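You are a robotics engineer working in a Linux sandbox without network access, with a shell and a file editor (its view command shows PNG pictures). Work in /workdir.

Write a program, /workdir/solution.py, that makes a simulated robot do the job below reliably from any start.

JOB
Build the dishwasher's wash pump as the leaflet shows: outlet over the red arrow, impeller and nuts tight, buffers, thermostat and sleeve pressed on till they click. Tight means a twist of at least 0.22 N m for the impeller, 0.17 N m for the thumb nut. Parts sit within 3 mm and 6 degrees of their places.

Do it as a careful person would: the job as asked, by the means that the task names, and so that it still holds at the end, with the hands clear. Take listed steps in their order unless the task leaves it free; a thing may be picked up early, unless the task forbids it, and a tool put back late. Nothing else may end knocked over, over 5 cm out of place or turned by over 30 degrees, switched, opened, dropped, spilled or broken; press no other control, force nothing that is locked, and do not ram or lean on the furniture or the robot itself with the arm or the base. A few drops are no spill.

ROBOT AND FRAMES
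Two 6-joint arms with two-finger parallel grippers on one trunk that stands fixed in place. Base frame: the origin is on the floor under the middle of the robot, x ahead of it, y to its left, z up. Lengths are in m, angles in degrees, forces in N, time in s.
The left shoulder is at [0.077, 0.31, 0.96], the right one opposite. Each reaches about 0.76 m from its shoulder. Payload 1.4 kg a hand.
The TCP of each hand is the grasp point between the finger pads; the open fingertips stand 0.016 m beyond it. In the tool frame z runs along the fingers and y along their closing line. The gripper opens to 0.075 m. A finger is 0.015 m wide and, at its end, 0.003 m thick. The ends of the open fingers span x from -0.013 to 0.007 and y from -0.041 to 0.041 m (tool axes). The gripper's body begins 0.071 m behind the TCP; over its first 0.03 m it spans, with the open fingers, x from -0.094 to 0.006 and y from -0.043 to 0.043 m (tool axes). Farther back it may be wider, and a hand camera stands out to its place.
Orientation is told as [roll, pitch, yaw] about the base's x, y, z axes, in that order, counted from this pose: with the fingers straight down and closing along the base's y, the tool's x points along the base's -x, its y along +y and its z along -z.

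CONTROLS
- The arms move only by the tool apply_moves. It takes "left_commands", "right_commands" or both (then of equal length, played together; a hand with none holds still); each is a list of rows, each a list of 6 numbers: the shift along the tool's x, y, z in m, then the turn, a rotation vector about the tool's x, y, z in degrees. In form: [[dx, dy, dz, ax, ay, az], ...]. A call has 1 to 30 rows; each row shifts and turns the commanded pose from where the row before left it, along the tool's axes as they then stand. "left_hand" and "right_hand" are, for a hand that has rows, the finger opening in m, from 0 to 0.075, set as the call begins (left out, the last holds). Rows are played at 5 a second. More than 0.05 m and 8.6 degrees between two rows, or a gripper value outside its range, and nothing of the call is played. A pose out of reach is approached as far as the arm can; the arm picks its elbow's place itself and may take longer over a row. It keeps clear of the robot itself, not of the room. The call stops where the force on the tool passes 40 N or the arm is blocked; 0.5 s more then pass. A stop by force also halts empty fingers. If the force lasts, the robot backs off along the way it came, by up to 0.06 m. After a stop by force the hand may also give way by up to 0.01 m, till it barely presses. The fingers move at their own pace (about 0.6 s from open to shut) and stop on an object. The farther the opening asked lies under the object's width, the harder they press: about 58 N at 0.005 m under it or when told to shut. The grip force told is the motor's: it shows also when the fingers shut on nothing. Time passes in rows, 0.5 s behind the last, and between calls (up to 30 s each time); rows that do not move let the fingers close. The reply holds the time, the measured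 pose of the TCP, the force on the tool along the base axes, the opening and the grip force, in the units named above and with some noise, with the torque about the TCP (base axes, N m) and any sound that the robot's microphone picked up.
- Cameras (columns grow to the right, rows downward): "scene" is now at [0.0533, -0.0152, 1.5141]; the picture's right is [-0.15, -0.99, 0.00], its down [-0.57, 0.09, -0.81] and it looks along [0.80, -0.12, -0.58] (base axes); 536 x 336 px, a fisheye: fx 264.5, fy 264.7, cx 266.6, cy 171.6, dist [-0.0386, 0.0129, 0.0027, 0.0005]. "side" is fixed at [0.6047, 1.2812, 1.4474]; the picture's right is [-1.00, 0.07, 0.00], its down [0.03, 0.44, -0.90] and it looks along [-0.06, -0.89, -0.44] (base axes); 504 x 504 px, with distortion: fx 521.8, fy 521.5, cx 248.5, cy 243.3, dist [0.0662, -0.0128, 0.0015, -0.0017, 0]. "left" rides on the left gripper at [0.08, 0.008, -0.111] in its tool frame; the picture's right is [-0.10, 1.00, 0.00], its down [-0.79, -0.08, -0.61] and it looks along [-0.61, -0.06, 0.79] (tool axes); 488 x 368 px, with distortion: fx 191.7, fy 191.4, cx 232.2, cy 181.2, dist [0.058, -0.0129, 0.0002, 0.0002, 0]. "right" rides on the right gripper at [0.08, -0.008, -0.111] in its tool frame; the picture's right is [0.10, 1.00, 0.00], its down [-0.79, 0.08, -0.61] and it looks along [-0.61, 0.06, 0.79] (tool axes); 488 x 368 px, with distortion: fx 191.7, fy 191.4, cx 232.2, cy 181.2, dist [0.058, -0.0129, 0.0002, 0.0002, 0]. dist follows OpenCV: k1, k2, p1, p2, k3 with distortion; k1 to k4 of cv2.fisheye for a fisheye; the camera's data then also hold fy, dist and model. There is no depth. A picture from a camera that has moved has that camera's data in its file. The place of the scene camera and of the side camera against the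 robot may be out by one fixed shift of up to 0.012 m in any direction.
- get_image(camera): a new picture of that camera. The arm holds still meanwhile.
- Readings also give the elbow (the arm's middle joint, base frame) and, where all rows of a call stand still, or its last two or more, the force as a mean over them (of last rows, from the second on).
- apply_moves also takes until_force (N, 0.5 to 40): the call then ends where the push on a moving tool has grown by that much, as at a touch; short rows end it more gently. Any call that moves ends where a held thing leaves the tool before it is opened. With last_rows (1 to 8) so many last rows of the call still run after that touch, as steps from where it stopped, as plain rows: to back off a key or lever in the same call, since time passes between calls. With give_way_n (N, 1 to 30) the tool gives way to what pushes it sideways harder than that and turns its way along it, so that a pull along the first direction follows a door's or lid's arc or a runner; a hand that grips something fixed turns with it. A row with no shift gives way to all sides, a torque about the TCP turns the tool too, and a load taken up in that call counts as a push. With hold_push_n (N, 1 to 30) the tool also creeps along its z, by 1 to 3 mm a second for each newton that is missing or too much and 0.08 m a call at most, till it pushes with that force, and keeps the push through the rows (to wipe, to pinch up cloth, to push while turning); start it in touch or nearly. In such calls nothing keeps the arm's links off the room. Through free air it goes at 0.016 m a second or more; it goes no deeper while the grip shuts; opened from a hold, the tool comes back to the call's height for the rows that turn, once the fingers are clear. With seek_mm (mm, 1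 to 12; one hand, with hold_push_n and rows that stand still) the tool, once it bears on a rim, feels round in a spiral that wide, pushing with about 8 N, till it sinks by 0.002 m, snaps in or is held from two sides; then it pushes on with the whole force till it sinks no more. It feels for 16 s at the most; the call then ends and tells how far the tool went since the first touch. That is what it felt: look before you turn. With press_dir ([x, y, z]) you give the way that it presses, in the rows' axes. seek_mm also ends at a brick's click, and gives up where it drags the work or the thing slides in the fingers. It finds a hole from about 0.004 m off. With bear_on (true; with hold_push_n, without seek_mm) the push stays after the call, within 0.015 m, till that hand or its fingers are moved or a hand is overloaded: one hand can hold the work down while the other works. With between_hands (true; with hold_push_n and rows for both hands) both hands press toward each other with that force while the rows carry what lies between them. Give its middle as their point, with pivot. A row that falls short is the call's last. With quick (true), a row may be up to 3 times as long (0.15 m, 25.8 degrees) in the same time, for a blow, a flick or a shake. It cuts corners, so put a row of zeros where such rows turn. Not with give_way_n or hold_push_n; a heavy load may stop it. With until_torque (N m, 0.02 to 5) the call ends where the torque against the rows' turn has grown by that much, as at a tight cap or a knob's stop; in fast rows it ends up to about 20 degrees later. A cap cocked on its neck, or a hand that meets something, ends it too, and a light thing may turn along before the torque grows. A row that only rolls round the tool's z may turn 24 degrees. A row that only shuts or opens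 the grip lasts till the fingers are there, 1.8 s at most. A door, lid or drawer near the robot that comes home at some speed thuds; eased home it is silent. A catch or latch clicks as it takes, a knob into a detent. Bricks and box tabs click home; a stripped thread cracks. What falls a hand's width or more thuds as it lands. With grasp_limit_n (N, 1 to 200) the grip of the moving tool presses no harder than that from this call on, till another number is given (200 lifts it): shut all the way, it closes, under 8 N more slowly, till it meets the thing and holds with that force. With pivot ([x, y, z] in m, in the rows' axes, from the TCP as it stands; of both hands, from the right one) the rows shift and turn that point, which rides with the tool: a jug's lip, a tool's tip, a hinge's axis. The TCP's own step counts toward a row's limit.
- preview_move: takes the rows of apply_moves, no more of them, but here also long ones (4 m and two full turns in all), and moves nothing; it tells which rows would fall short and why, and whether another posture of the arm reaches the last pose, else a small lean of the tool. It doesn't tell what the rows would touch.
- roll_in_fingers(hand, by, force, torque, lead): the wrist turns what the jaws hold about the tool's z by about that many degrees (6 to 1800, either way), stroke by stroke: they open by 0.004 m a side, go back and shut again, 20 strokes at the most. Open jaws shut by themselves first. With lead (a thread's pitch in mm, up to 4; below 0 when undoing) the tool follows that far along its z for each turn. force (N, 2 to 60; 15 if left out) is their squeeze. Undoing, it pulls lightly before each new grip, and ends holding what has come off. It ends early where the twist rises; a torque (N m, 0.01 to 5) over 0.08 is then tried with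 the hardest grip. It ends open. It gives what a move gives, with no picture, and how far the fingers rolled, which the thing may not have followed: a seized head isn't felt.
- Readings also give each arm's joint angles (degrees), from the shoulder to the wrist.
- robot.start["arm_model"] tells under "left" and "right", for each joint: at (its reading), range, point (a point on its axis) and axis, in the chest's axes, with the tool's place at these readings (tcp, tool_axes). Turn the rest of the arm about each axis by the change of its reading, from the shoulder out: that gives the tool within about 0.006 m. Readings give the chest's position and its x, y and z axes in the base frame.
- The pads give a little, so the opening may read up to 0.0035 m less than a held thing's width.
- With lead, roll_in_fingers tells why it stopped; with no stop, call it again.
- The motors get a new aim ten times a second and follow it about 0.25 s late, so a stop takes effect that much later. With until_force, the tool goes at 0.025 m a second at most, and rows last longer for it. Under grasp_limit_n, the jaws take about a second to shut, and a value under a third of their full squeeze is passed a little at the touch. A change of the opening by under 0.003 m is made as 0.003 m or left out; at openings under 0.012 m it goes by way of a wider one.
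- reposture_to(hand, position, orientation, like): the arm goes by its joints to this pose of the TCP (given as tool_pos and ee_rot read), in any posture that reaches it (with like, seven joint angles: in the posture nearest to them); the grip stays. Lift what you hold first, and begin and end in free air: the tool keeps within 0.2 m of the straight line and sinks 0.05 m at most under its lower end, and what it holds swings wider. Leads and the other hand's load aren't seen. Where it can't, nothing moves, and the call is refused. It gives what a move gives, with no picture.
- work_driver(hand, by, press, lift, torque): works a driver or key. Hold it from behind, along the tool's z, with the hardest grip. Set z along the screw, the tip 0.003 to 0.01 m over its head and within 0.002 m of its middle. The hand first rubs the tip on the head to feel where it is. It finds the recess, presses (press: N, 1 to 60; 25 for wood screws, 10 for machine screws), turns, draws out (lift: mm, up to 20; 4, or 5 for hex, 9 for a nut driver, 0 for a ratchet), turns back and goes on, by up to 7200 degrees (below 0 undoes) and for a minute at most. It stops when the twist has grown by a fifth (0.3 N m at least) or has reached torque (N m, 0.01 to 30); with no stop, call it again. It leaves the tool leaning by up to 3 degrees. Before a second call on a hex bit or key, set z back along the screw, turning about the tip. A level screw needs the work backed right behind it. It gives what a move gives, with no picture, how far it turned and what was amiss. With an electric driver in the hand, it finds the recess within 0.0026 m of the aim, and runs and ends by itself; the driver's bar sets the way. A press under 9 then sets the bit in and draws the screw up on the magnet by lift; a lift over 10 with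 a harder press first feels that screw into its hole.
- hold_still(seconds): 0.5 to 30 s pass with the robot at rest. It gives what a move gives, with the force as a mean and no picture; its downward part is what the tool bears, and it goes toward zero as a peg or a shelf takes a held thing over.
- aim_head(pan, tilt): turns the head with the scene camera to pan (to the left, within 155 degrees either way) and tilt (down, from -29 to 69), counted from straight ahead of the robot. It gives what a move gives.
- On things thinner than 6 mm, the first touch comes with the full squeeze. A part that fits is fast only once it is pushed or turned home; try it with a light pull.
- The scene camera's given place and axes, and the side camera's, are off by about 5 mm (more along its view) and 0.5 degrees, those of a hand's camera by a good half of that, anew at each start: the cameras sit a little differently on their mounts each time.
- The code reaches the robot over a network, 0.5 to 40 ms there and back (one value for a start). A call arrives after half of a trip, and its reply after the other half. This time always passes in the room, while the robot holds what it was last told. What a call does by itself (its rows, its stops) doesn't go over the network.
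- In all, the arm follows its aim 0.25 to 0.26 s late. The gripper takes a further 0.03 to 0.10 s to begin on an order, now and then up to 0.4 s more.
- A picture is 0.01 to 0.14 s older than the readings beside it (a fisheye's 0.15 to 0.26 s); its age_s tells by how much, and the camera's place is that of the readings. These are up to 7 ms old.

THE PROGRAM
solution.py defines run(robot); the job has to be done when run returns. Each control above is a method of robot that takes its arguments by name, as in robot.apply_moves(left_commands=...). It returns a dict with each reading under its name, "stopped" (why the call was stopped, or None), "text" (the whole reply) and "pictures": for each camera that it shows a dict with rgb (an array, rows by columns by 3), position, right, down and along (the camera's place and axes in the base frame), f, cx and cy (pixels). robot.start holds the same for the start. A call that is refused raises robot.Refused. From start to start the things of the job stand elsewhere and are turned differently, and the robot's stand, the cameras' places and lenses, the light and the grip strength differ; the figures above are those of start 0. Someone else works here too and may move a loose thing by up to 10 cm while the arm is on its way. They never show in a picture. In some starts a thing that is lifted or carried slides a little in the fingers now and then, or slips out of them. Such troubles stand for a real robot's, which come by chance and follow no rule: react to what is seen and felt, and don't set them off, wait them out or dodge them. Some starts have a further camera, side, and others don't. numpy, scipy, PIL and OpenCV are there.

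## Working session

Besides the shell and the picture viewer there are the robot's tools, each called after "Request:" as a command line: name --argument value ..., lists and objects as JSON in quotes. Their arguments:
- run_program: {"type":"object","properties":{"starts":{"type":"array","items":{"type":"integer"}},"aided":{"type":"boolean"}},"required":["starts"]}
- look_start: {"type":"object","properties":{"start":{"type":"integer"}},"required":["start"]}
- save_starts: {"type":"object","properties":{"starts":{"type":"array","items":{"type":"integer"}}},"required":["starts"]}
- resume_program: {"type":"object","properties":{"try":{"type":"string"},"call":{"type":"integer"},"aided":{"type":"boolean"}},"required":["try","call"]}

Start 0 reads:
clock: 0.0
left_tool_pos: [0.272, 0.4551, 1.0012]
left_ee_rot: [0.5, 0.2, 0.1]
left_ft_force: [-0.5, -1.1, -0.6]
left_torque: [-0.01, -0.02, -0.02]
left_grip_width: 0.0749
left_finger_force: 0.1
left_joint angles: [-31.0, 5.9, 0.0, 93.6, 80.4, 90.5, -30.9]
left_elbow: [0.1, 0.3242, 1.2231]
right_tool_pos: [0.2835, -0.1715, 1.0033]
right_ee_rot: [-0.5, 0.9, 0.3]
right_ft_force: [0.3, -0.1, -0.7]
right_torque: [0.02, 0.01, 0.0]
right_grip_width: 0.0749
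right_finger_force: 0.1
right_joint angles: [25.8, 6.5, 0.0, 92.5, 82.0, 90.1, 25.5]
right_elbow: [0.1051, -0.2782, 1.2221]
chest position: [-0.0, 0.0, 0.9601]
chest axes: [[1.0, -0.0004, 0.0], [0.0004, 1.0, 0.0], [0.0, 0.0, 1.0]]
head pan, tilt: [-8.7, 35.5]
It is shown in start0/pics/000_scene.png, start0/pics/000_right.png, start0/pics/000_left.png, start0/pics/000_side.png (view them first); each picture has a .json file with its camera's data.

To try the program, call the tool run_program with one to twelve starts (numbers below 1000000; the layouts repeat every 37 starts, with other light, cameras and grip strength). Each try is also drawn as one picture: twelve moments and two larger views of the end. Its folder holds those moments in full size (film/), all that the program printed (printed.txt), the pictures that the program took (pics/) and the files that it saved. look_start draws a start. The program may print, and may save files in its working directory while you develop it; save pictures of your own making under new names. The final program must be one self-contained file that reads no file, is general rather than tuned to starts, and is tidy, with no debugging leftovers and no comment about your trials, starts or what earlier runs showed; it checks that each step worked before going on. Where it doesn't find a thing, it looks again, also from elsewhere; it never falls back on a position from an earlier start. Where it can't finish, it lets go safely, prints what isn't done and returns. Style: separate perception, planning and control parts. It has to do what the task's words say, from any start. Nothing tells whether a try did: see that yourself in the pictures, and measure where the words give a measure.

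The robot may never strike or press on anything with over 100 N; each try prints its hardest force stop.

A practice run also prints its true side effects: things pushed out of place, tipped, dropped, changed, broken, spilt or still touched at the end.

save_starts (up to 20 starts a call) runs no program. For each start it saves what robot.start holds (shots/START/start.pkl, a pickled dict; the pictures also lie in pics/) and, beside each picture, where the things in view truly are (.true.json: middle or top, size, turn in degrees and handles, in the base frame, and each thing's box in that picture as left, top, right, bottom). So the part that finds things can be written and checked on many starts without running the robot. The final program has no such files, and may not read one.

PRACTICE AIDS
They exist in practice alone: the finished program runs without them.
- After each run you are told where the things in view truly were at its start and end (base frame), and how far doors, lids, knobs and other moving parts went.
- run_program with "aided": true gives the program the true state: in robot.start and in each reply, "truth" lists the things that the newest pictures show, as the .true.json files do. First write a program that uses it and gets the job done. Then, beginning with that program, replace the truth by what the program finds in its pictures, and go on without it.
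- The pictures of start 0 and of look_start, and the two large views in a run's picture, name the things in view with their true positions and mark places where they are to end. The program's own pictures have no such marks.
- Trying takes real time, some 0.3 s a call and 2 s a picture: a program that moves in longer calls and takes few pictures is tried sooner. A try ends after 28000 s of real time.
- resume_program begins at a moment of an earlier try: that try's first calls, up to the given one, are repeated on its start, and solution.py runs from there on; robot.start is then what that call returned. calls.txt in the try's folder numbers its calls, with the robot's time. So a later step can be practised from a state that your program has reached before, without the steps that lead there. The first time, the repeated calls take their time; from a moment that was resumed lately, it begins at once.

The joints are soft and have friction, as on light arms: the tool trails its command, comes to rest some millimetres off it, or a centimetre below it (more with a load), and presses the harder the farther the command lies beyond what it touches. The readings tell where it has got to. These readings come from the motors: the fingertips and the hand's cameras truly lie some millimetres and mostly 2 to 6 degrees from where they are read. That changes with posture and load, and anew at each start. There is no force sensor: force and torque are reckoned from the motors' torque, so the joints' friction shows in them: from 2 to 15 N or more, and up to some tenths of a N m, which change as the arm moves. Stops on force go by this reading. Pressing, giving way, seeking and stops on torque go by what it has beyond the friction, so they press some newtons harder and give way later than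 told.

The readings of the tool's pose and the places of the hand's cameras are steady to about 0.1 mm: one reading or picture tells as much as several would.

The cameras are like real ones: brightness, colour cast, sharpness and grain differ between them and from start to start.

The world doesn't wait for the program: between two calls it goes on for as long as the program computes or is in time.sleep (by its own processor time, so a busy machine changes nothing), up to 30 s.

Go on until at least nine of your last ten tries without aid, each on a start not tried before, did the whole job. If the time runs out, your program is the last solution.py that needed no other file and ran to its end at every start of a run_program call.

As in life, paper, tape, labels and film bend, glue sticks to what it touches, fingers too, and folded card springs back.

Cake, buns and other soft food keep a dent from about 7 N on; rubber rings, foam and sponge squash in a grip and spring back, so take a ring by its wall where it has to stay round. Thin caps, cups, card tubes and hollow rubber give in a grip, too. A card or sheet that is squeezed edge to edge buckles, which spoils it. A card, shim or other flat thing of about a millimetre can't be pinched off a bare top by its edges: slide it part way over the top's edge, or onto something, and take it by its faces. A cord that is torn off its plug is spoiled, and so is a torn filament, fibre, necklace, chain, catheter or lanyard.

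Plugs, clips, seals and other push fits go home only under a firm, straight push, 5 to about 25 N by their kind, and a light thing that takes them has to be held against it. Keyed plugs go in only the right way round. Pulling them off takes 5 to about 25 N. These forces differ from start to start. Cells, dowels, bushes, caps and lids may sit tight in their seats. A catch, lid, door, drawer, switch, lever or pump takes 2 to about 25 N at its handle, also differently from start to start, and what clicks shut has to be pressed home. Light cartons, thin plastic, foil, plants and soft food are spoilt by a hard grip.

```bash
cd /workdir; ls -laR . | head -50; cat start0/pics/*.json; nproc; free -g; python3 -c "import cv2,scipy,numpy,sys;print(cv2.__version__,scipy.__version__,numpy.__version__,sys.version)"; pip list 2>/dev/null
```

```text
.:
total 16
drwxr-xr-x  4 agent agent 4096 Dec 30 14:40 .
drwxr-xr-x 22 root  root  4096 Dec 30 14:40 ..
drwxr-xr-x  2 agent agent 4096 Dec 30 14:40 pics
drwxr-xr-x  3 agent agent 4096 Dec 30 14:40 start0

./pics:
total 8
drwxr-xr-x 2 agent agent 4096 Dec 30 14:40 .
drwxr-xr-x 4 agent agent 4096 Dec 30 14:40 ..

./start0:
total 12
drwxr-xr-x 3 agent agent 4096 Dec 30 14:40 .
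drwxr-xr-x 4 agent agent 4096 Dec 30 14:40 ..
drwxr-xr-x 2 agent agent 4096 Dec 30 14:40 pics

./start0/pics:
total 1260
drwxr-xr-x 2 agent agent   4096 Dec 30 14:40 .
drwxr-xr-x 3 agent agent   4096 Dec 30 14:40 ..
-rw-r--r-- 1 agent agent    275 Jan  1  1970 000_left.json
-rw-r--r-- 1 agent agent 279676 Jan  1  1970 000_left.png
-rw-r--r-- 1 agent agent    276 Jan  1  1970 000_right.json
-rw-r--r-- 1 agent agent 274897 Jan  1  1970 000_right.png
-rw-r--r-- 1 agent agent    275 Jan  1  1970 000_scene.json
-rw-r--r-- 1 agent agent 315837 Jan  1  1970 000_scene.png
-rw-r--r-- 1 agent agent    277 Jan  1  1970 000_side.json
-rw-r--r-- 1 agent agent 382185 Jan  1  1970 000_side.png
{"position": [0.1929, 0.4612, 1.1133], "right": [0.0966, 0.9953, 0.0091], "down": [0.7896, -0.0823, 0.608], "along": [0.6059, -0.0516, -0.7939], "f": 191.7, "cx": 232.2, "cy": 181.2, "fy": 191.4, "dist": [0.058, -0.0129, 0.0002, 0.0002, 0], "model": "radial", "age_s": 0.095}{"position": [0.206, -0.1793, 1.1157], "right": [-0.1018, 0.9947, -0.0076], "down": [0.7967, 0.0861, 0.5983], "along": [0.5958, 0.0548, -0.8012], "f": 191.7, "cx": 232.2, "cy": 181.2, "fy": 191.4, "dist": [0.058, -0.0129, 0.0002, 0.0002, 0], "model": "radial", "age_s": 0.101}{"position": [0.0533, -0.0152, 1.5141], "right": [-0.1518, -0.9884, 0.0], "down": [-0.5739, 0.0881, -0.8142], "along": [0.8047, -0.1236, -0.5806], "f": 264.5, "cx": 266.6, "cy": 171.6, "fy": 264.7, "dist": [-0.0386, 0.0129, 0.0027, 0.0005], "model": "fisheye", "age_s": 0.18}{"position": [0.6047, 1.2812, 1.4474], "right": [-0.9978, 0.0659, 0.0], "down": [0.0293, 0.4434, -0.8959], "along": [-0.0591, -0.8939, -0.4444], "f": 521.8, "cx": 248.5, "cy": 243.3, "fy": 521.5, "dist": [0.0662, -0.0128, 0.0015, -0.0017, 0], "model": "radial", "age_s": 0.083}2
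               total        used        free      shared  buff/cache   available
Mem:               3           0           3           0           0           3
Swap:              0           0           0
4.12.0 1.16.1 2.3.5 3.13.15 (main, Aug  5 2026, 12:25:43) [GCC 15.3.0]
```

View /workdir/start0/pics/000_scene.png

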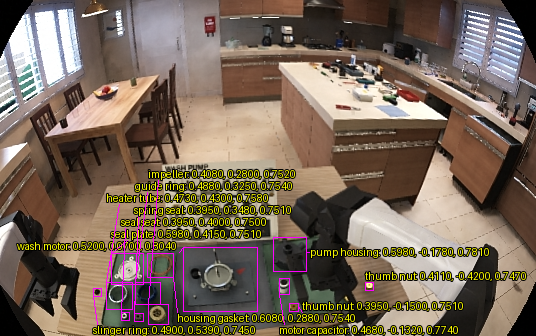

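View /workdir/start0/pics/000_right.png

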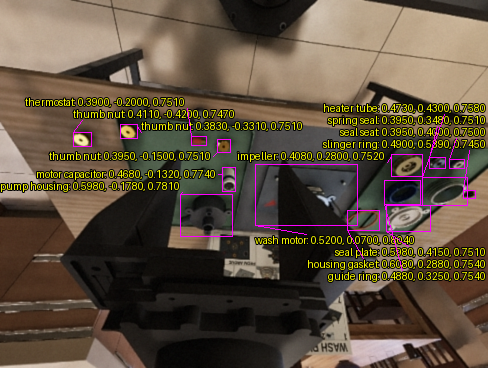

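View /workdir/start0/pics/000_left.png

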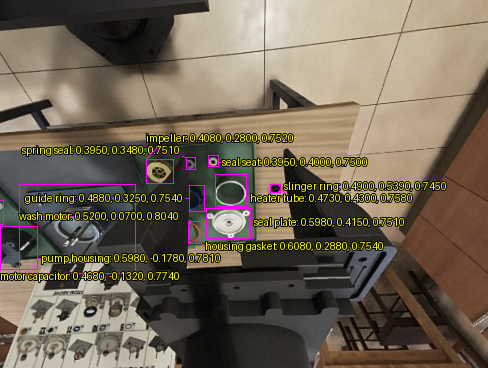

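View /workdir/start0/pics/000_side.png

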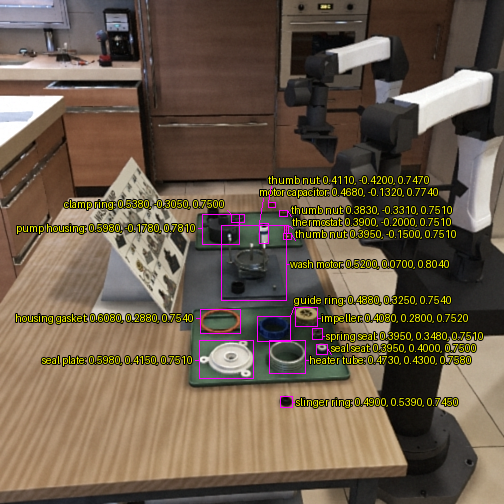

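Request:
save_starts --starts '[0,1,2,3,4,5,6,7,8,9,10,11,12,13,14,15,16,17,18,19]'

```text
shots/0: start.pkl, pics/000_scene.true.json, pics/000_right.true.json, pics/000_left.true.json, pics/000_side.true.json
shots/1: start.pkl, pics/000_scene.true.json, pics/000_right.true.json, pics/000_left.true.json, pics/000_side.true.json
shots/2: start.pkl, pics/000_scene.true.json, pics/000_right.true.json, pics/000_left.true.json, pics/000_side.true.json
shots/3: start.pkl, pics/000_scene.true.json, pics/000_right.true.json, pics/000_left.true.json, pics/000_side.true.json
shots/4: start.pkl, pics/000_scene.true.json, pics/000_right.true.json, pics/000_left.true.json, pics/000_side.true.json
shots/5: start.pkl, pics/000_scene.true.json, pics/000_right.true.json, pics/000_left.true.json, pics/000_side.true.json
shots/6: start.pkl, pics/000_scene.true.json, pics/000_right.true.json, pics/000_left.true.json, pics/000_side.true.json
shots/7: start.pkl, pics/000_scene.true.json, pics/000_right.true.json, pics/000_left.true.json, pics/000_side.true.json
shots/8: start.pkl, pics/000_scene.true.json, pics/000_right.true.json, pics/000_left.true.json, pics/000_side.true.json
shots/9: start.pkl, pics/000_scene.true.json, pics/000_right.true.json, pics/000_left.true.json, pics/000_side.true.json
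shots/10: start.pkl, pics/000_scene.true.json, pics/000_right.true.json, pics/000_left.true.json, pics/000_side.true.json
shots/11: start.pkl, pics/000_scene.true.json, pics/000_right.true.json, pics/000_left.true.json, pics/000_side.true.json
shots/12: start.pkl, pics/000_scene.true.json, pics/000_right.true.json, pics/000_left.true.json, pics/000_side.true.json
shots/13: start.pkl, pics/000_scene.true.json, pics/000_right.true.json, pics/000_left.true.json, pics/000_side.true.json
shots/14: start.pkl, pics/000_scene.true.json, pics/000_right.true.json, pics/000_left.true.json, pics/000_side.true.json
shots/15: start.pkl, pics/000_scene.true.json, pics/000_right.true.json, pics/000_left.true.json, pics/000_side.true.json
shots/16: start.pkl, pics/000_scene.true.json, pics/000_right.true.json, pics/000_left.true.json, pics/000_side.true.json
shots/17: start.pkl, pics/000_scene.true.json, pics/000_right.true.json, pics/000_left.true.json, pics/000_side.true.json
shots/18: start.pkl, pics/000_scene.true.json, pics/000_right.true.json, pics/000_left.true.json, pics/000_side.true.json
shots/19: start.pkl, pics/000_scene.true.json, pics/000_right.true.json, pics/000_left.true.json, pics/000_side.true.json
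```

```bash
cd /workdir; ls -la shots/0 shots/0/pics; cat shots/0/pics/000_side.true.json; python3 -c "
import pickle
d=pickle.load(open('shots/0/start.pkl','rb'))
for k,v in d.items():
    if k=='pictures':
        for c,p in v.items(): print(c,{a:(b.shape if hasattr(b,'shape') and b.ndim>1 else b) for a,b in p.items()})
    else: print(k,repr(v))
"
```

```text
shots/0:
total 2344
drwxr-xr-x  3 agent agent    4096 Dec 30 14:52 .
drwxr-xr-x 22 agent agent    4096 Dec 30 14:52 ..
drwxr-xr-x  2 agent agent    4096 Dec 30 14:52 pics
-rw-r--r--  1 agent agent 2385346 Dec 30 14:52 start.pkl

shots/0/pics:
total 1220
drwxr-xr-x 2 agent agent   4096 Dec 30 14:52 .
drwxr-xr-x 3 agent agent   4096 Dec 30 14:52 ..
-rw-r--r-- 1 agent agent    275 Jan  1  1970 000_left.json
-rw-r--r-- 1 agent agent 270262 Jan  1  1970 000_left.png
-rw-r--r-- 1 agent agent   2626 Jan  1  1970 000_left.true.json
-rw-r--r-- 1 agent agent    276 Jan  1  1970 000_right.json
-rw-r--r-- 1 agent agent 260098 Jan  1  1970 000_right.png
-rw-r--r-- 1 agent agent   2744 Jan  1  1970 000_right.true.json
-rw-r--r-- 1 agent agent    275 Jan  1  1970 000_scene.json
-rw-r--r-- 1 agent agent 301035 Jan  1  1970 000_scene.png
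-rw-r--r-- 1 agent agent   2687 Jan  1  1970 000_scene.true.json
-rw-r--r-- 1 agent agent    277 Jan  1  1970 000_side.json
-rw-r--r-- 1 agent agent 371215 Jan  1  1970 000_side.png
-rw-r--r-- 1 agent agent   2775 Jan  1  1970 000_side.true.json
{"time_s": 0.0, "things": [{"name": "wash motor", "centre": [0.52, 0.07, 0.804], "size": [0.22, 0.16, 0.128], "yaw": -90.0, "tilt": 0, "foot_top_z": [0.74, 0.868], "box": [221, 225, 286, 300]}, {"name": "slinger ring", "centre": [0.49, 0.539, 0.745], "size": [0.024, 0.024, 0.009], "yaw": -135.0, "tilt": 0, "foot_top_z": [0.74, 0.749], "box": [280, 396, 292, 407]}, {"name": "seal plate", "centre": [0.598, 0.415, 0.751], "size": [0.116, 0.112, 0.014], "yaw": -90.0, "tilt": 0, "foot_top_z": [0.744, 0.758], "box": [199, 340, 253, 378]}, {"name": "seal seat", "centre": [0.395, 0.4, 0.75], "size": [0.021, 0.021, 0.012], "yaw": -90.0, "tilt": 0, "foot_top_z": [0.744, 0.756], "box": [316, 344, 327, 354]}, {"name": "spring seal", "centre": [0.395, 0.348, 0.751], "size": [0.023, 0.023, 0.014], "yaw": -90.0, "tilt": 0, "foot_top_z": [0.744, 0.758], "box": [312, 328, 322, 339]}, {"name": "housing gasket", "centre": [0.608, 0.288, 0.754], "size": [0.091, 0.091, 0.004], "yaw": -90.0, "tilt": 0, "foot_top_z": [0.752, 0.756], "box": [200, 309, 240, 333]}, {"name": "heater tube", "centre": [0.473, 0.43, 0.758], "size": [0.072, 0.072, 0.028], "yaw": -90.0, "tilt": 0, "foot_top_z": [0.744, 0.772], "box": [269, 340, 305, 373]}, {"name": "guide ring", "centre": [0.488, 0.325, 0.754], "size": [0.072, 0.072, 0.02], "yaw": -90.0, "tilt": 0, "foot_top_z": [0.744, 0.764], "box": [257, 316, 290, 341]}, {"name": "pump housing", "centre": [0.598, -0.178, 0.781], "size": [0.132, 0.112, 0.074], "yaw": -90.0, "tilt": 0, "foot_top_z": [0.744, 0.818], "box": [202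, 214, 239, 244]}, {"name": "clamp ring", "centre": [0.538, -0.305, 0.75], "size": [0.044, 0.044, 0.012], "yaw": -90.0, "tilt": 0, "foot_top_z": [0.744, 0.756], "box": [231, 214, 244, 222]}, {"name": "motor capacitor", "centre": [0.468, -0.132, 0.774], "size": [0.028, 0.028, 0.06], "yaw": -90.0, "tilt": 0, "foot_top_z": [0.744, 0.804], "box": [259, 223, 268, 243]}, {"name": "impeller", "centre": [0.408, 0.28, 0.752], "size": [0.052, 0.052, 0.017], "yaw": -90.0, "tilt": 0, "foot_top_z": [0.744, 0.761], "box": [295, 307, 317, 326]}, {"name": "thumb nut", "centre": [0.395, -0.15, 0.751], "size": [0.025, 0.025, 0.014], "yaw": -90.0, "tilt": 0, "foot_top_z": [0.744, 0.758], "box": [283, 233, 291, 239]}, {"name": "thumb nut", "centre": [0.383, -0.331, 0.751], "size": [0.025, 0.025, 0.014], "yaw": 83.0, "tilt": 0, "foot_top_z": [0.744, 0.758], "box": [279, 210, 287, 216]}, {"name": "thumb nut", "centre": [0.411, -0.42, 0.747], "size": [0.025, 0.025, 0.014], "yaw": -179.0, "tilt": 0, "foot_top_z": [0.74, 0.754], "box": [268, 202, 275, 207]}, {"name": "thermostat", "centre": [0.39, -0.2, 0.751], "size": [0.014, 0.014, 0.027], "yaw": 92.0, "tilt": 90, "foot_top_z": [0.744, 0.758], "box": [284, 225, 288, 233]}]}stopped None
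text 'clock: 0.0\nleft_tool_pos: [0.272, 0.4551, 1.0012]\nleft_ee_rot: [0.5, 0.2, 0.1]\nleft_ft_force: [-0.5, -1.1, -0.6]\nleft_torque: [-0.01, -0.02, -0.02]\nleft_grip_width: 0.0749\nleft_finger_force: 0.1\nleft_joint angles: [-31.0, 5.9, 0.0, 93.6, 80.4, 90.5, -30.9]\nleft_elbow: [0.1, 0.3242, 1.2231]\nright_tool_pos: [0.2835, -0.1715, 1.0033]\nright_ee_rot: [-0.5, 0.9, 0.3]\nright_ft_force: [0.3, -0.1, -0.7]\nright_torque: [0.02, 0.01, 0.0]\nright_grip_width: 0.0749\nright_finger_force: 0.1\nright_joint angles: [25.8, 6.5, 0.0, 92.5, 82.0, 90.1, 25.5]\nright_elbow: [0.1051, -0.2782, 1.2221]\nchest position: [-0.0, 0.0, 0.9601]\nchest axes: [[1.0, -0.0004, 0.0], [0.0004, 1.0, 0.0], [0.0, 0.0, 1.0]]\nhead pan, tilt: [-8.7, 35.5]'
clock 0.0
left_tool_pos [0.272, 0.4551, 1.0012]
left_ee_rot [0.5, 0.2, 0.1]
left_ft_force [-0.5, -1.1, -0.6]
left_torque [-0.01, -0.02, -0.02]
left_grip_width 0.0749
left_finger_force 0.1
left_joint angles [-31.0, 5.9, 0.0, 93.6, 80.4, 90.5, -30.9]
left_elbow [0.1, 0.3242, 1.2231]
right_tool_pos [0.2835, -0.1715, 1.0033]
right_ee_rot [-0.5, 0.9, 0.3]
right_ft_force [0.3, -0.1, -0.7]
right_torque [0.02, 0.01, 0.0]
right_grip_width 0.0749
right_finger_force 0.1
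right_joint angles [25.8, 6.5, 0.0, 92.5, 82.0, 90.1, 25.5]
right_elbow [0.1051, -0.2782, 1.2221]
chest position [-0.0, 0.0, 0.9601]
chest axes [[1.0, -0.0004, 0.0], [0.0004, 1.0, 0.0], [0.0, 0.0, 1.0]]
head pan, tilt [-8.7, 35.5]
scene {'position': array([ 0.0533, -0.0152,  1.5141]), 'right': array([-0.1518, -0.9884,  0.    ]), 'down': array([-0.5739,  0.0881, -0.8142]), 'along': array([ 0.8047, -0.1236, -0.5806]), 'f': 264.5, 'cx': 266.6, 'cy': 171.6, 'fy': 264.7, 'dist': array([-0.0386,  0.0129,  0.0027,  0.0005]), 'model': 'fisheye', 'age_s': 0.18, 'rgb': (336, 536, 3)}
right {'position': array([ 0.206 , -0.1793,  1.1157]), 'right': array([-0.1018,  0.9947, -0.0076]), 'down': array([0.7967, 0.0861, 0.5983]), 'along': array([ 0.5958,  0.0548, -0.8012]), 'f': 191.7, 'cx': 232.2, 'cy': 181.2, 'fy': 191.4, 'dist': array([ 0.058 , -0.0129,  0.0002,  0.0002,  0.    ]), 'model': 'radial', 'age_s': 0.101, 'rgb': (368, 488, 3)}
left {'position': array([0.1929, 0.4612, 1.1133]), 'right': array([0.0966, 0.9953, 0.0091]), 'down': array([ 0.7896, -0.0823,  0.608 ]), 'along': array([ 0.6059, -0.0516, -0.7939]), 'f': 191.7, 'cx': 232.2, 'cy': 181.2, 'fy': 191.4, 'dist': array([ 0.058 , -0.0129,  0.0002,  0.0002,  0.    ]), 'model': 'radial', 'age_s': 0.095, 'rgb': (368, 488, 3)}
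side {'position': array([0.6047, 1.2812, 1.4474]), 'right': array([-0.9978,  0.0659,  0.    ]), 'down': array([ 0.0293,  0.4434, -0.8959]), 'along': array([-0.0591, -0.8939, -0.4444]), 'f': 521.8, 'cx': 248.5, 'cy': 243.3, 'fy': 521.5, 'dist': array([ 0.0662, -0.0128,  0.0015, -0.0017,  0.    ]), 'model': 'radial', 'age_s': 0.083, 'rgb': (504, 504, 3)}
arm_model {'left': {'at': [-30.96, 5.87, 0.0, 93.6, 80.4, 90.53, -30.87], 'range': [[-148.0, 173.0], [-88.0, 118.0], [0.0, 0.0], [2.0, 175.0], [-88.0, 88.0], [2.0, 178.0], [-118.0, 118.0]], 'point': [[0.06, 0.3, -0.0409], [0.0772, 0.3103, 0.0], [0.0772, 0.3103, 0.0], [0.1003, 0.3242, 0.2626], [0.316, 0.4535, 0.2815], [0.35, 0.474, 0.2076], [0.316, 0.454, 0.1722]], 'axis': [[0.0, 0.0, -1.0], [-0.5144, 0.8576, 0.0], [0.0, 0.0, 0.0], [-0.5144, 0.8576, 0.0], [-0.5144, 0.8576, 0.0], [0.8576, 0.5144, 0.0022], [0.0029, -0.009, 1.0]], 'slides': [False, False, False, False, False, False, False], 'tcp': [0.2717, 0.4551, 0.0413], 'tool_axes': [[-1.0, -0.0016, 0.0028], [-0.0016, 1.0, 0.009], [-0.0029, 0.009, -1.0]]}, 'right': {'at': [25.76, 6.52, 0.0, 92.55, 81.96, 90.11, 25.47], 'range': [[-148.0, 173.0], [-88.0, 118.0], [0.0, 0.0], [2.0, 175.0], [-88.0, 88.0], [2.0, 178.0], [-118.0, 118.0]], 'point': [[0.06, -0.3, -0.0409], [0.078, -0.2913, 0.0], [0.078, -0.2913, 0.0], [0.105, -0.2783, 0.2623], [0.3314, -0.169, 0.283], [0.3658, -0.1524, 0.2083], [0.3297, -0.1699, 0.1737]], 'axis': [[0.0, 0.0, 1.0], [-0.4346, 0.9006, 0.0], [0.0, 0.0, 0.0], [-0.4346, 0.9006, 0.0], [-0.4346, 0.9006, 0.0], [-0.9005, -0.4346, 0.0178], [-0.0152, -0.0095, -0.9998]], 'slides': [False, False, False, False, False, False, False], 'tcp': [0.2837, -0.1714, 0.0434], 'tool_axes': [[-0.9999, -0.0049, 0.0152], [-0.0051, 0.9999, -0.0094], [-0.0152, -0.0095, -0.9998]]}}
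```

Request:
save_starts --starts '[20,21,22,23,24,25,26,27,28,29,30,31,32,33,34,35,36,37,38,39]'

```text
shots/20: start.pkl, pics/000_scene.true.json, pics/000_right.true.json, pics/000_left.true.json, pics/000_side.true.json
shots/21: start.pkl, pics/000_scene.true.json, pics/000_right.true.json, pics/000_left.true.json, pics/000_side.true.json
shots/22: start.pkl, pics/000_scene.true.json, pics/000_right.true.json, pics/000_left.true.json, pics/000_side.true.json
shots/23: start.pkl, pics/000_scene.true.json, pics/000_right.true.json, pics/000_left.true.json, pics/000_side.true.json
shots/24: start.pkl, pics/000_scene.true.json, pics/000_right.true.json, pics/000_left.true.json, pics/000_side.true.json
shots/25: start.pkl, pics/000_scene.true.json, pics/000_right.true.json, pics/000_left.true.json, pics/000_side.true.json
shots/26: start.pkl, pics/000_scene.true.json, pics/000_right.true.json, pics/000_left.true.json, pics/000_side.true.json
shots/27: start.pkl, pics/000_scene.true.json, pics/000_right.true.json, pics/000_left.true.json, pics/000_side.true.json
shots/28: start.pkl, pics/000_scene.true.json, pics/000_right.true.json, pics/000_left.true.json, pics/000_side.true.json
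shots/29: start.pkl, pics/000_scene.true.json, pics/000_right.true.json, pics/000_left.true.json, pics/000_side.true.json
shots/30: start.pkl, pics/000_scene.true.json, pics/000_right.true.json, pics/000_left.true.json, pics/000_side.true.json
shots/31: start.pkl, pics/000_scene.true.json, pics/000_right.true.json, pics/000_left.true.json, pics/000_side.true.json
shots/32: start.pkl, pics/000_scene.true.json, pics/000_right.true.json, pics/000_left.true.json, pics/000_side.true.json
shots/33: start.pkl, pics/000_scene.true.json, pics/000_right.true.json, pics/000_left.true.json, pics/000_side.true.json
shots/34: start.pkl, pics/000_scene.true.json, pics/000_right.true.json, pics/000_left.true.json, pics/000_side.true.json
shots/35: start.pkl, pics/000_scene.true.json, pics/000_right.true.json, pics/000_left.true.json, pics/000_side.true.json
shots/36: start.pkl, pics/000_scene.true.json, pics/000_right.true.json, pics/000_left.true.json, pics/000_side.true.json
shots/37: start.pkl, pics/000_scene.true.json, pics/000_right.true.json, pics/000_left.true.json, pics/000_side.true.json
shots/38: start.pkl, pics/000_scene.true.json, pics/000_right.true.json, pics/000_left.true.json, pics/000_side.true.json
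shots/39: start.pkl, pics/000_scene.true.json, pics/000_right.true.json, pics/000_left.true.json, pics/000_side.true.json
```

```bash
cd /workdir; mkdir -p v; python3 -c "
import json,glob
for s in range(20):
    th={}
    for f in glob.glob(f'shots/{s}/pics/*.true.json'):
        for t in json.load(open(f))['things']:
            th[(t['name'],tuple(t['centre']))]=t
    print('== start',s, len(glob.glob(f'shots/{s}/pics/*.true.json')))
    if s<4:
      for k,t in sorted(th.items()):
        print('  ',t['name'],t['centre'],t['size'],t['yaw'],t['tilt'],t['foot_top_z'],{a:b for a,b in t.items() if a not in('name','centre','size','yaw','tilt','foot_top_z','box')})
"
python3 -c "
import cv2
im=cv2.imread('shots/0/pics/000_side.png')[150:430,60:380]
cv2.imwrite('v/a.png',cv2.resize(im,None,fx=4,fy=4,interpolation=cv2.INTER_CUBIC))
im=cv2.imread('shots/0/pics/000_scene.png')[140:336,60:420]
cv2.imwrite('v/b.png',cv2.resize(im,None,fx=4,fy=4,interpolation=cv2.INTER_CUBIC))
"
```

```text
== start 0 4
   clamp ring [0.538, -0.305, 0.75] [0.044, 0.044, 0.012] -90.0 0 [0.744, 0.756] {}
   guide ring [0.488, 0.325, 0.754] [0.072, 0.072, 0.02] -90.0 0 [0.744, 0.764] {}
   heater tube [0.473, 0.43, 0.758] [0.072, 0.072, 0.028] -90.0 0 [0.744, 0.772] {}
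   housing gasket [0.608, 0.288, 0.754] [0.091, 0.091, 0.004] -90.0 0 [0.752, 0.756] {}
   impeller [0.408, 0.28, 0.752] [0.052, 0.052, 0.017] -90.0 0 [0.744, 0.761] {}
   motor capacitor [0.468, -0.132, 0.774] [0.028, 0.028, 0.06] -90.0 0 [0.744, 0.804] {}
   pump housing [0.598, -0.178, 0.781] [0.132, 0.112, 0.074] -90.0 0 [0.744, 0.818] {}
   seal plate [0.598, 0.415, 0.751] [0.116, 0.112, 0.014] -90.0 0 [0.744, 0.758] {}
   seal seat [0.395, 0.4, 0.75] [0.021, 0.021, 0.012] -90.0 0 [0.744, 0.756] {}
   slinger ring [0.49, 0.539, 0.745] [0.024, 0.024, 0.009] -135.0 0 [0.74, 0.749] {}
   spring seal [0.395, 0.348, 0.751] [0.023, 0.023, 0.014] -90.0 0 [0.744, 0.758] {}
   thermostat [0.39, -0.2, 0.751] [0.014, 0.014, 0.027] 92.0 90 [0.744, 0.758] {}
   thumb nut [0.383, -0.331, 0.751] [0.025, 0.025, 0.014] 83.0 0 [0.744, 0.758] {}
   thumb nut [0.395, -0.15, 0.751] [0.025, 0.025, 0.014] -90.0 0 [0.744, 0.758] {}
   thumb nut [0.411, -0.42, 0.747] [0.025, 0.025, 0.014] -179.0 0 [0.74, 0.754] {}
   wash motor [0.52, 0.07, 0.804] [0.22, 0.16, 0.128] -90.0 0 [0.74, 0.868] {}
== start 1 4
   clamp ring [0.438, -0.455, 0.75] [0.044, 0.044, 0.012] -90.0 0 [0.744, 0.756] {}
   guide ring [0.388, 0.175, 0.754] [0.072, 0.072, 0.02] -90.0 0 [0.744, 0.764] {}
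   heater tube [0.373, 0.28, 0.758] [0.072, 0.072, 0.028] -90.0 0 [0.744, 0.772] {}
   housing gasket [0.508, 0.138, 0.754] [0.091, 0.091, 0.004] -90.0 0 [0.752, 0.756] {}
   impeller [0.308, 0.13, 0.752] [0.052, 0.052, 0.017] -90.0 0 [0.744, 0.761] {}
   motor capacitor [0.368, -0.282, 0.774] [0.028, 0.028, 0.06] -90.0 0 [0.744, 0.804] {}
   pump housing [0.498, -0.328, 0.781] [0.132, 0.112, 0.074] -90.0 0 [0.744, 0.818] {}
   seal plate [0.498, 0.265, 0.751] [0.116, 0.112, 0.014] -90.0 0 [0.744, 0.758] {}
   seal seat [0.295, 0.25, 0.75] [0.021, 0.021, 0.012] -90.0 0 [0.744, 0.756] {}
   slinger ring [0.295, 0.3, 0.748] [0.024, 0.024, 0.009] -90.0 0 [0.744, 0.753] {}
   spring seal [0.295, 0.198, 0.751] [0.023, 0.023, 0.014] -90.0 0 [0.744, 0.758] {}
   thermostat [0.303, -0.357, 0.751] [0.014, 0.014, 0.027] 90.0 90 [0.744, 0.758] {}
   thumb nut [0.239, -0.391, 0.747] [0.025, 0.025, 0.014] -46.0 0 [0.74, 0.754] {}
   thumb nut [0.289, -0.466, 0.751] [0.025, 0.025, 0.014] -62.0 0 [0.744, 0.758] {}
   thumb nut [0.295, -0.3, 0.751] [0.025, 0.025, 0.014] -90.0 0 [0.744, 0.758] {}
   wash motor [0.42, -0.08, 0.804] [0.22, 0.16, 0.128] -90.0 0 [0.74, 0.868] {}
== start 2 4
   clamp ring [0.488, -0.405, 0.75] [0.044, 0.044, 0.012] -90.0 0 [0.744, 0.756] {}
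   guide ring [0.438, 0.225, 0.754] [0.072, 0.072, 0.02] -90.0 0 [0.744, 0.764] {}
   heater tube [0.423, 0.33, 0.758] [0.072, 0.072, 0.028] -90.0 0 [0.744, 0.772] {}
   housing gasket [0.558, 0.188, 0.754] [0.091, 0.091, 0.004] -90.0 0 [0.752, 0.756] {}
   impeller [0.358, 0.18, 0.752] [0.052, 0.052, 0.017] -90.0 0 [0.744, 0.761] {}
   motor capacitor [0.418, -0.232, 0.774] [0.028, 0.028, 0.06] -90.0 0 [0.744, 0.804] {}
   pump housing [0.548, -0.278, 0.781] [0.132, 0.112, 0.074] -90.0 0 [0.744, 0.818] {}
   seal plate [0.548, 0.315, 0.751] [0.116, 0.112, 0.014] -90.0 0 [0.744, 0.758] {}
   seal seat [0.345, 0.3, 0.75] [0.021, 0.021, 0.012] -90.0 0 [0.744, 0.756] {}
   slinger ring [0.345, 0.35, 0.748] [0.024, 0.024, 0.009] -90.0 0 [0.744, 0.753] {}
   spring seal [0.369, 0.24, 0.751] [0.023, 0.023, 0.014] -51.0 0 [0.744, 0.758] {}
   thermostat [0.429, -0.521, 0.747] [0.014, 0.014, 0.027] -103.0 90 [0.74, 0.754] {}
   thumb nut [0.345, -0.31, 0.751] [0.025, 0.025, 0.014] -90.0 0 [0.744, 0.758] {}
   thumb nut [0.345, -0.25, 0.751] [0.025, 0.025, 0.014] -90.0 0 [0.744, 0.758] {}
   thumb nut [0.458, -0.3, 0.751] [0.025, 0.025, 0.014] 61.0 0 [0.744, 0.758] {}
   wash motor [0.47, -0.03, 0.804] [0.22, 0.16, 0.128] -90.0 0 [0.74, 0.868] {}
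== start 3 4
   clamp ring [0.421, -0.375, 0.746] [0.044, 0.044, 0.012] -54.0 0 [0.74, 0.752] {}
   guide ring [0.538, 0.325, 0.754] [0.072, 0.072, 0.02] -90.0 0 [0.744, 0.764] {}
   heater tube [0.523, 0.43, 0.758] [0.072, 0.072, 0.028] -90.0 0 [0.744, 0.772] {}
   housing gasket [0.658, 0.288, 0.754] [0.091, 0.091, 0.004] -90.0 0 [0.752, 0.756] {}
   impeller [0.458, 0.28, 0.752] [0.052, 0.052, 0.017] -90.0 0 [0.744, 0.761] {}
   motor capacitor [0.518, -0.132, 0.774] [0.028, 0.028, 0.06] -90.0 0 [0.744, 0.804] {}
   pump housing [0.648, -0.178, 0.781] [0.132, 0.112, 0.074] -90.0 0 [0.744, 0.818] {}
   seal plate [0.648, 0.415, 0.751] [0.116, 0.112, 0.014] -90.0 0 [0.744, 0.758] {}
   seal seat [0.445, 0.4, 0.75] [0.021, 0.021, 0.012] -90.0 0 [0.744, 0.756] {}
   slinger ring [0.445, 0.45, 0.748] [0.024, 0.024, 0.009] -90.0 0 [0.744, 0.753] {}
   spring seal [0.445, 0.348, 0.751] [0.023, 0.023, 0.014] -90.0 0 [0.744, 0.758] {}
   thermostat [0.568, -0.208, 0.751] [0.014, 0.014, 0.027] -91.0 90 [0.744, 0.758] {}
   thumb nut [0.39, -0.305, 0.747] [0.025, 0.025, 0.014] 105.0 0 [0.74, 0.754] {}
   thumb nut [0.434, -0.196, 0.751] [0.025, 0.025, 0.014] -70.0 0 [0.744, 0.758] {}
   thumb nut [0.445, -0.15, 0.751] [0.025, 0.025, 0.014] -90.0 0 [0.744, 0.758] {}
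   wash motor [0.57, 0.07, 0.804] [0.22, 0.16, 0.128] -90.0 0 [0.74, 0.868] {}
== start 4 4
== start 5 4
== start 6 4
== start 7 4
== start 8 4
== start 9 4
== start 10 4
== start 11 4
== start 12 4
== start 13 4
== start 14 4
== start 15 4
== start 16 4
== start 17 4
== start 18 4
== start 19 4
```

View /workdir/v/a.png

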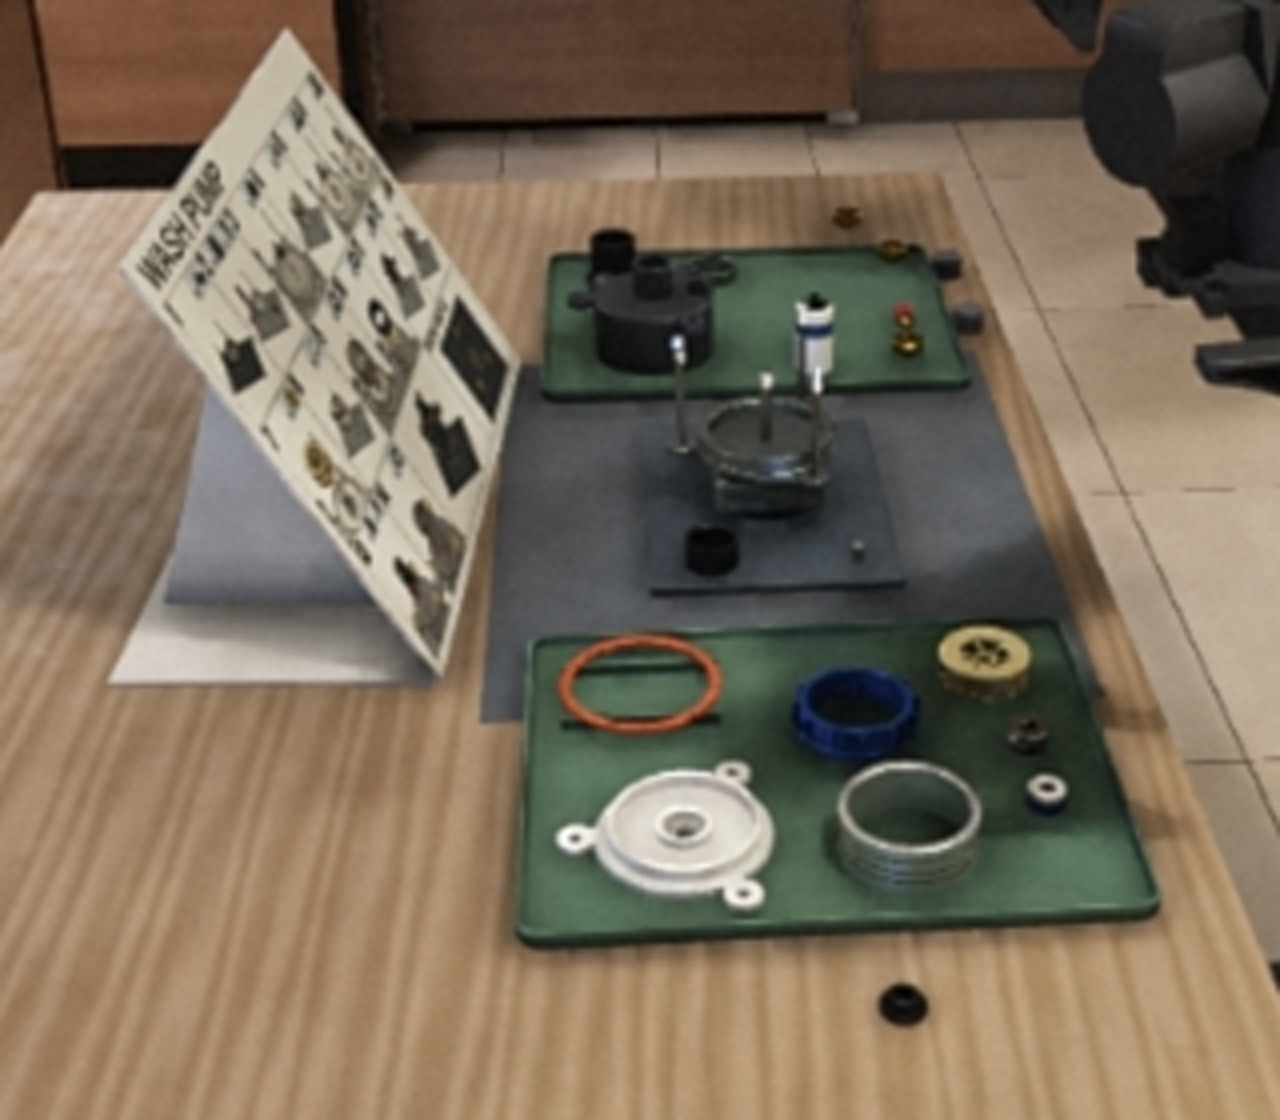

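View /workdir/v/b.png

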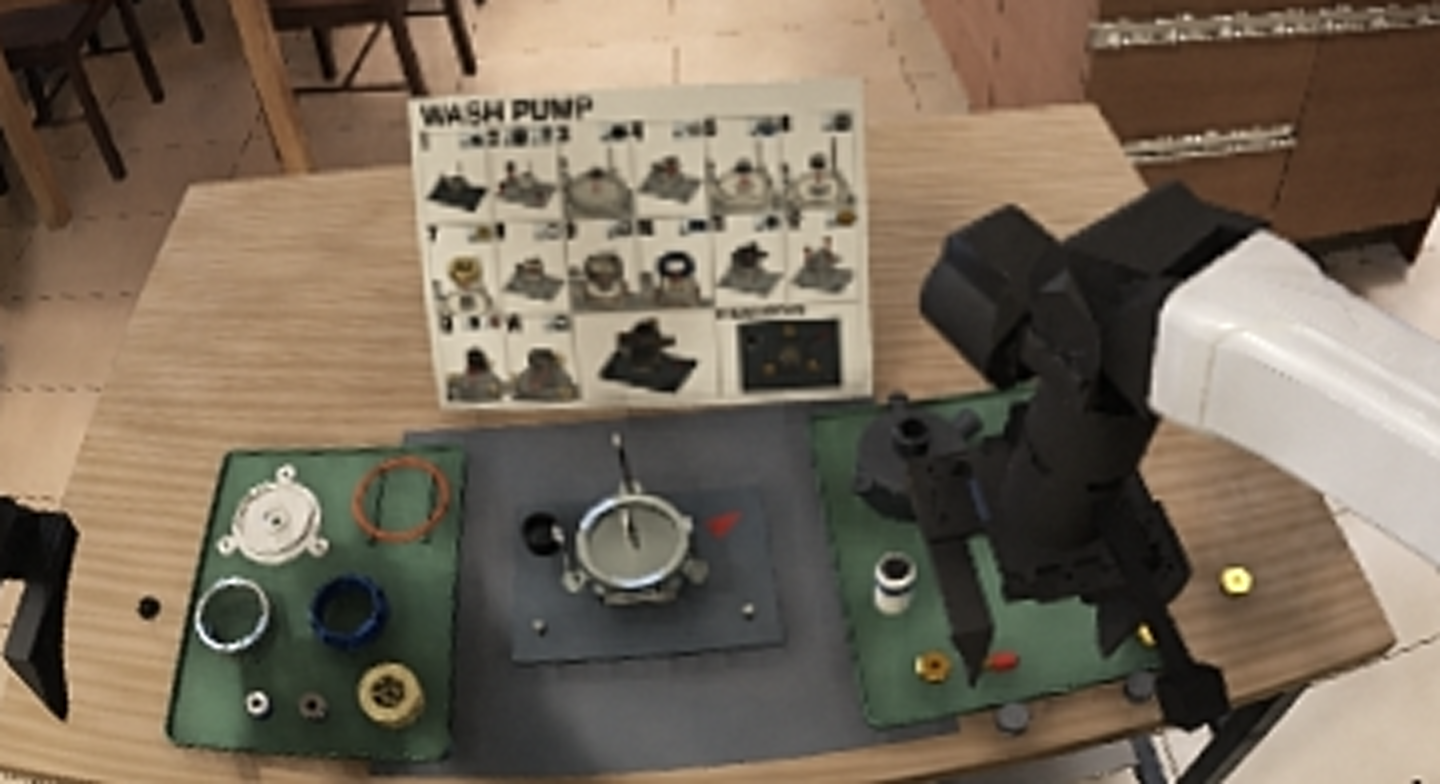

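```bash
cd /workdir; cat > tab.py <<'E'
import json,glob,collections
import numpy as np
allp=collections.defaultdict(list)
for s in range(40):
    th={}
    for f in glob.glob(f'shots/{s}/pics/*.true.json'):
        for t in json.load(open(f))['things']:
            th[(t['name'],tuple(t['centre']))]=t
    m=[t for t in th.values() if t['name']=='wash motor'][0]
    print(s,len(glob.glob(f'shots/{s}/pics/*.true.json')),m['centre'],m['yaw'],m['foot_top_z'],len(th))
    for t in th.values():
        allp[t['name']].append((s,round(t['centre'][0]-m['centre'][0],3),round(t['centre'][1]-m['centre'][1],3),t['foot_top_z'][0],t['yaw'],t['tilt'],tuple(t['size'])))
for n,l in allp.items():
    c=collections.Counter([x[1:6] for x in l])
    print(n,len(l),set(x[6] for x in l))
    print('   ',c.most_common(3))
    a=np.array([x[1:6] for x in l]); print('    min',a.min(0),'max',a.max(0), 'distinct',len(c))
E
python3 tab.py
```

```text
0 4 [0.52, 0.07, 0.804] -90.0 [0.74, 0.868] 16
1 4 [0.42, -0.08, 0.804] -90.0 [0.74, 0.868] 16
2 4 [0.47, -0.03, 0.804] -90.0 [0.74, 0.868] 16
3 4 [0.57, 0.07, 0.804] -90.0 [0.74, 0.868] 16
4 4 [0.52, -0.03, 0.804] -90.0 [0.74, 0.868] 16
5 4 [0.52, 0.02, 0.804] -90.0 [0.74, 0.868] 16
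6 4 [0.47, -0.08, 0.804] -90.0 [0.74, 0.868] 16
7 4 [0.52, 0.12, 0.804] -90.0 [0.74, 0.868] 16
8 4 [0.52, 0.02, 0.804] -90.0 [0.74, 0.868] 16
9 4 [0.57, 0.07, 0.804] -90.0 [0.74, 0.868] 16
10 4 [0.471, -0.036, 0.804] -90.0 [0.74, 0.868] 16
11 4 [0.52, -0.03, 0.804] -90.0 [0.74, 0.868] 16
12 4 [0.52, 0.07, 0.804] -90.0 [0.74, 0.868] 16
13 4 [0.52, 0.02, 0.804] -90.0 [0.74, 0.868] 16
14 4 [0.474, -0.054, 0.804] -91.0 [0.74, 0.868] 16
15 4 [0.57, -0.08, 0.804] -90.0 [0.74, 0.868] 16
16 4 [0.524, 0.003, 0.804] -91.0 [0.74, 0.868] 16
17 4 [0.57, 0.07, 0.804] -90.0 [0.74, 0.868] 16
18 4 [0.52, 0.07, 0.804] -90.0 [0.74, 0.868] 16
19 4 [0.57, -0.03, 0.804] -90.0 [0.74, 0.868] 16
20 4 [0.574, 0.056, 0.804] -92.0 [0.74, 0.868] 16
21 4 [0.47, -0.03, 0.804] -90.0 [0.74, 0.868] 16
22 4 [0.523, 0.108, 0.804] -91.0 [0.74, 0.868] 16
23 4 [0.524, 0.057, 0.804] -92.0 [0.74, 0.868] 16
24 4 [0.52, 0.07, 0.804] -90.0 [0.74, 0.868] 16
25 4 [0.52, 0.07, 0.804] -90.0 [0.74, 0.868] 16
26 4 [0.47, -0.03, 0.804] -90.0 [0.74, 0.868] 16
27 4 [0.52, 0.02, 0.804] -90.0 [0.74, 0.868] 16
28 4 [0.52, 0.12, 0.804] -90.0 [0.74, 0.868] 16
29 4 [0.574, 0.063, 0.804] -87.0 [0.74, 0.868] 16
30 4 [0.52, 0.02, 0.804] -90.0 [0.74, 0.868] 16
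31 4 [0.47, -0.03, 0.804] -90.0 [0.74, 0.868] 16
32 4 [0.52, 0.02, 0.804] -90.0 [0.74, 0.868] 16
33 4 [0.57, 0.12, 0.804] -90.0 [0.74, 0.868] 16
34 4 [0.57, 0.07, 0.804] -90.0 [0.74, 0.868] 16
35 4 [0.52, 0.12, 0.804] -90.0 [0.74, 0.868] 16
36 4 [0.42, -0.08, 0.804] -90.0 [0.74, 0.868] 16
37 4 [0.52, 0.07, 0.804] -90.0 [0.74, 0.868] 16
38 4 [0.42, -0.08, 0.804] -90.0 [0.74, 0.868] 16
39 4 [0.47, -0.03, 0.804] -90.0 [0.74, 0.868] 16
wash motor 40 {(0.22, 0.16, 0.128)}
    [((0.0, 0.0, 0.74, -90.0, 0), 34), ((0.0, 0.0, 0.74, -91.0, 0), 3), ((0.0, 0.0, 0.74, -92.0, 0), 2)]
    min [  0.     0.     0.74 -92.     0.  ] max [  0.     0.     0.74 -87.     0.  ] distinct 4
slinger ring 40 {(0.024, 0.024, 0.009)}
    [((-0.125, 0.38, 0.744, -90.0, 0), 21), ((-0.03, 0.469, 0.74, -135.0, 0), 2), ((-0.165, 0.344, 0.745, 0.0, 2), 1)]
    min [  -0.168    0.268    0.74  -135.       0.   ] max [-1.90e-02  4.76e-01  7.45e-01  1.79e+02  2.00e+00] distinct 19
seal plate 40 {(0.116, 0.112, 0.014)}
    [((0.078, 0.345, 0.744, -90.0, 0), 33), ((0.077, 0.351, 0.744, -90.0, 0), 1), ((0.074, 0.369, 0.744, -90.0, 0), 1)]
    min [ 7.40e-02  3.45e-01  7.44e-01 -9.10e+01  0.00e+00] max [ 7.80e-02  3.69e-01  7.44e-01 -9.00e+01  0.00e+00] distinct 8
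seal seat 40 {(0.021, 0.021, 0.012)}
    [((-0.125, 0.33, 0.744, -90.0, 0), 30), ((-0.126, 0.336, 0.744, -90.0, 0), 1), ((-0.077, 0.455, 0.74, 98.0, 0), 1)]
    min [-1.65e-01  2.68e-01  7.40e-01 -1.76e+02  0.00e+00] max [-7.70e-02  4.74e-01  7.45e-01  1.10e+02  0.00e+00] distinct 11
spring seal 40 {(0.023, 0.023, 0.014)}
    [((-0.125, 0.278, 0.744, -90.0, 0), 23), ((-0.101, 0.27, 0.744, -51.0, 0), 2), ((-0.148, 0.268, 0.744, -148.0, 0), 1)]
    min [  -0.178    0.243    0.74  -148.       0.   ] max [-5.00e-03  4.68e-01  7.44e-01  1.02e+02  0.00e+00] distinct 17
housing gasket 40 {(0.091, 0.091, 0.004)}
    [((0.088, 0.218, 0.752, -90.0, 0), 33), ((0.087, 0.224, 0.752, -90.0, 0), 1), ((0.084, 0.242, 0.752, -90.0, 0), 1)]
    min [ 8.40e-02  2.18e-01  7.52e-01 -9.10e+01  0.00e+00] max [ 8.80e-02  2.42e-01  7.52e-01 -9.00e+01  0.00e+00] distinct 8
heater tube 40 {(0.072, 0.072, 0.028)}
    [((-0.047, 0.36, 0.744, -90.0, 0), 33), ((-0.048, 0.366, 0.744, -90.0, 0), 1), ((-0.051, 0.384, 0.744, -90.0, 0), 1)]
    min [-5.10e-02  3.60e-01  7.44e-01 -9.10e+01  0.00e+00] max [-4.60e-02  3.84e-01  7.44e-01 -9.00e+01  0.00e+00] distinct 8
guide ring 40 {(0.072, 0.072, 0.02)}
    [((-0.032, 0.255, 0.744, -90.0, 0), 33), ((-0.033, 0.261, 0.744, -90.0, 0), 1), ((-0.036, 0.279, 0.744, -90.0, 0), 1)]
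    min [-3.60e-02  2.55e-01  7.44e-01 -9.10e+01  0.00e+00] max [-3.20e-02  2.79e-01  7.44e-01 -9.00e+01  0.00e+00] distinct 8
pump housing 40 {(0.132, 0.112, 0.074)}
    [((0.078, -0.248, 0.744, -90.0, 0), 33), ((0.077, -0.242, 0.744, -90.0, 0), 1), ((0.074, -0.224, 0.744, -90.0, 0), 1)]
    min [ 7.40e-02 -2.48e-01  7.44e-01 -9.00e+01  0.00e+00] max [ 7.80e-02 -2.24e-01  7.44e-01 -9.00e+01  0.00e+00] distinct 8
clamp ring 40 {(0.044, 0.044, 0.012)}
    [((0.018, -0.375, 0.744, -90.0, 0), 31), ((-0.149, -0.445, 0.74, -54.0, 0), 1), ((0.017, -0.369, 0.744, -90.0, 0), 1)]
    min [-1.49e-01 -4.96e-01  7.40e-01 -1.69e+02  0.00e+00] max [ 1.80e-02 -3.51e-01  7.44e-01 -5.40e+01  0.00e+00] distinct 10
motor capacitor 40 {(0.028, 0.028, 0.06)}
    [((-0.052, -0.202, 0.744, -90.0, 0), 33), ((-0.053, -0.196, 0.744, -90.0, 0), 1), ((-0.056, -0.178, 0.744, -90.0, 0), 1)]
    min [-5.60e-02 -2.02e-01  7.44e-01 -9.00e+01  0.00e+00] max [-5.20e-02 -1.78e-01  7.44e-01 -9.00e+01  0.00e+00] distinct 8
impeller 40 {(0.052, 0.052, 0.017)}
    [((-0.112, 0.21, 0.744, -90.0, 0), 33), ((-0.113, 0.216, 0.744, -90.0, 0), 1), ((-0.116, 0.234, 0.744, -90.0, 0), 1)]
    min [ -0.116   0.21    0.744 -91.      0.   ] max [ -0.112   0.234   0.744 -90.      0.   ] distinct 8
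thumb nut 120 {(0.025, 0.025, 0.014)}
    [((-0.125, -0.22, 0.744, -90.0, 0), 33), ((-0.125, -0.34, 0.744, -90.0, 0), 6), ((-0.125, -0.28, 0.744, -90.0, 0), 4)]
    min [  -0.188   -0.501    0.733 -179.       0.   ] max [ 9.00e-03 -1.96e-01  7.44e-01  1.78e+02  4.00e+01] distinct 75
thermostat 39 {(0.014, 0.014, 0.027)}
    [((-0.13, -0.27, 0.744, 92.0, 90), 2), ((-0.117, -0.277, 0.744, 90.0, 90), 2), ((-0.041, -0.491, 0.74, -103.0, 90), 2)]
    min [  -0.185   -0.501    0.74  -179.       0.   ] max [ 1.90e-02 -2.03e-01  7.45e-01  1.75e+02  9.00e+01] distinct 36
inlet sleeve 1 {(0.046, 0.046, 0.04)}
    [((0.123, -0.445, 0.74, -104.0, 0), 1)]
    min [   0.123   -0.445    0.74  -104.       0.   ] max [   0.123   -0.445    0.74  -104.       0.   ] distinct 1
```

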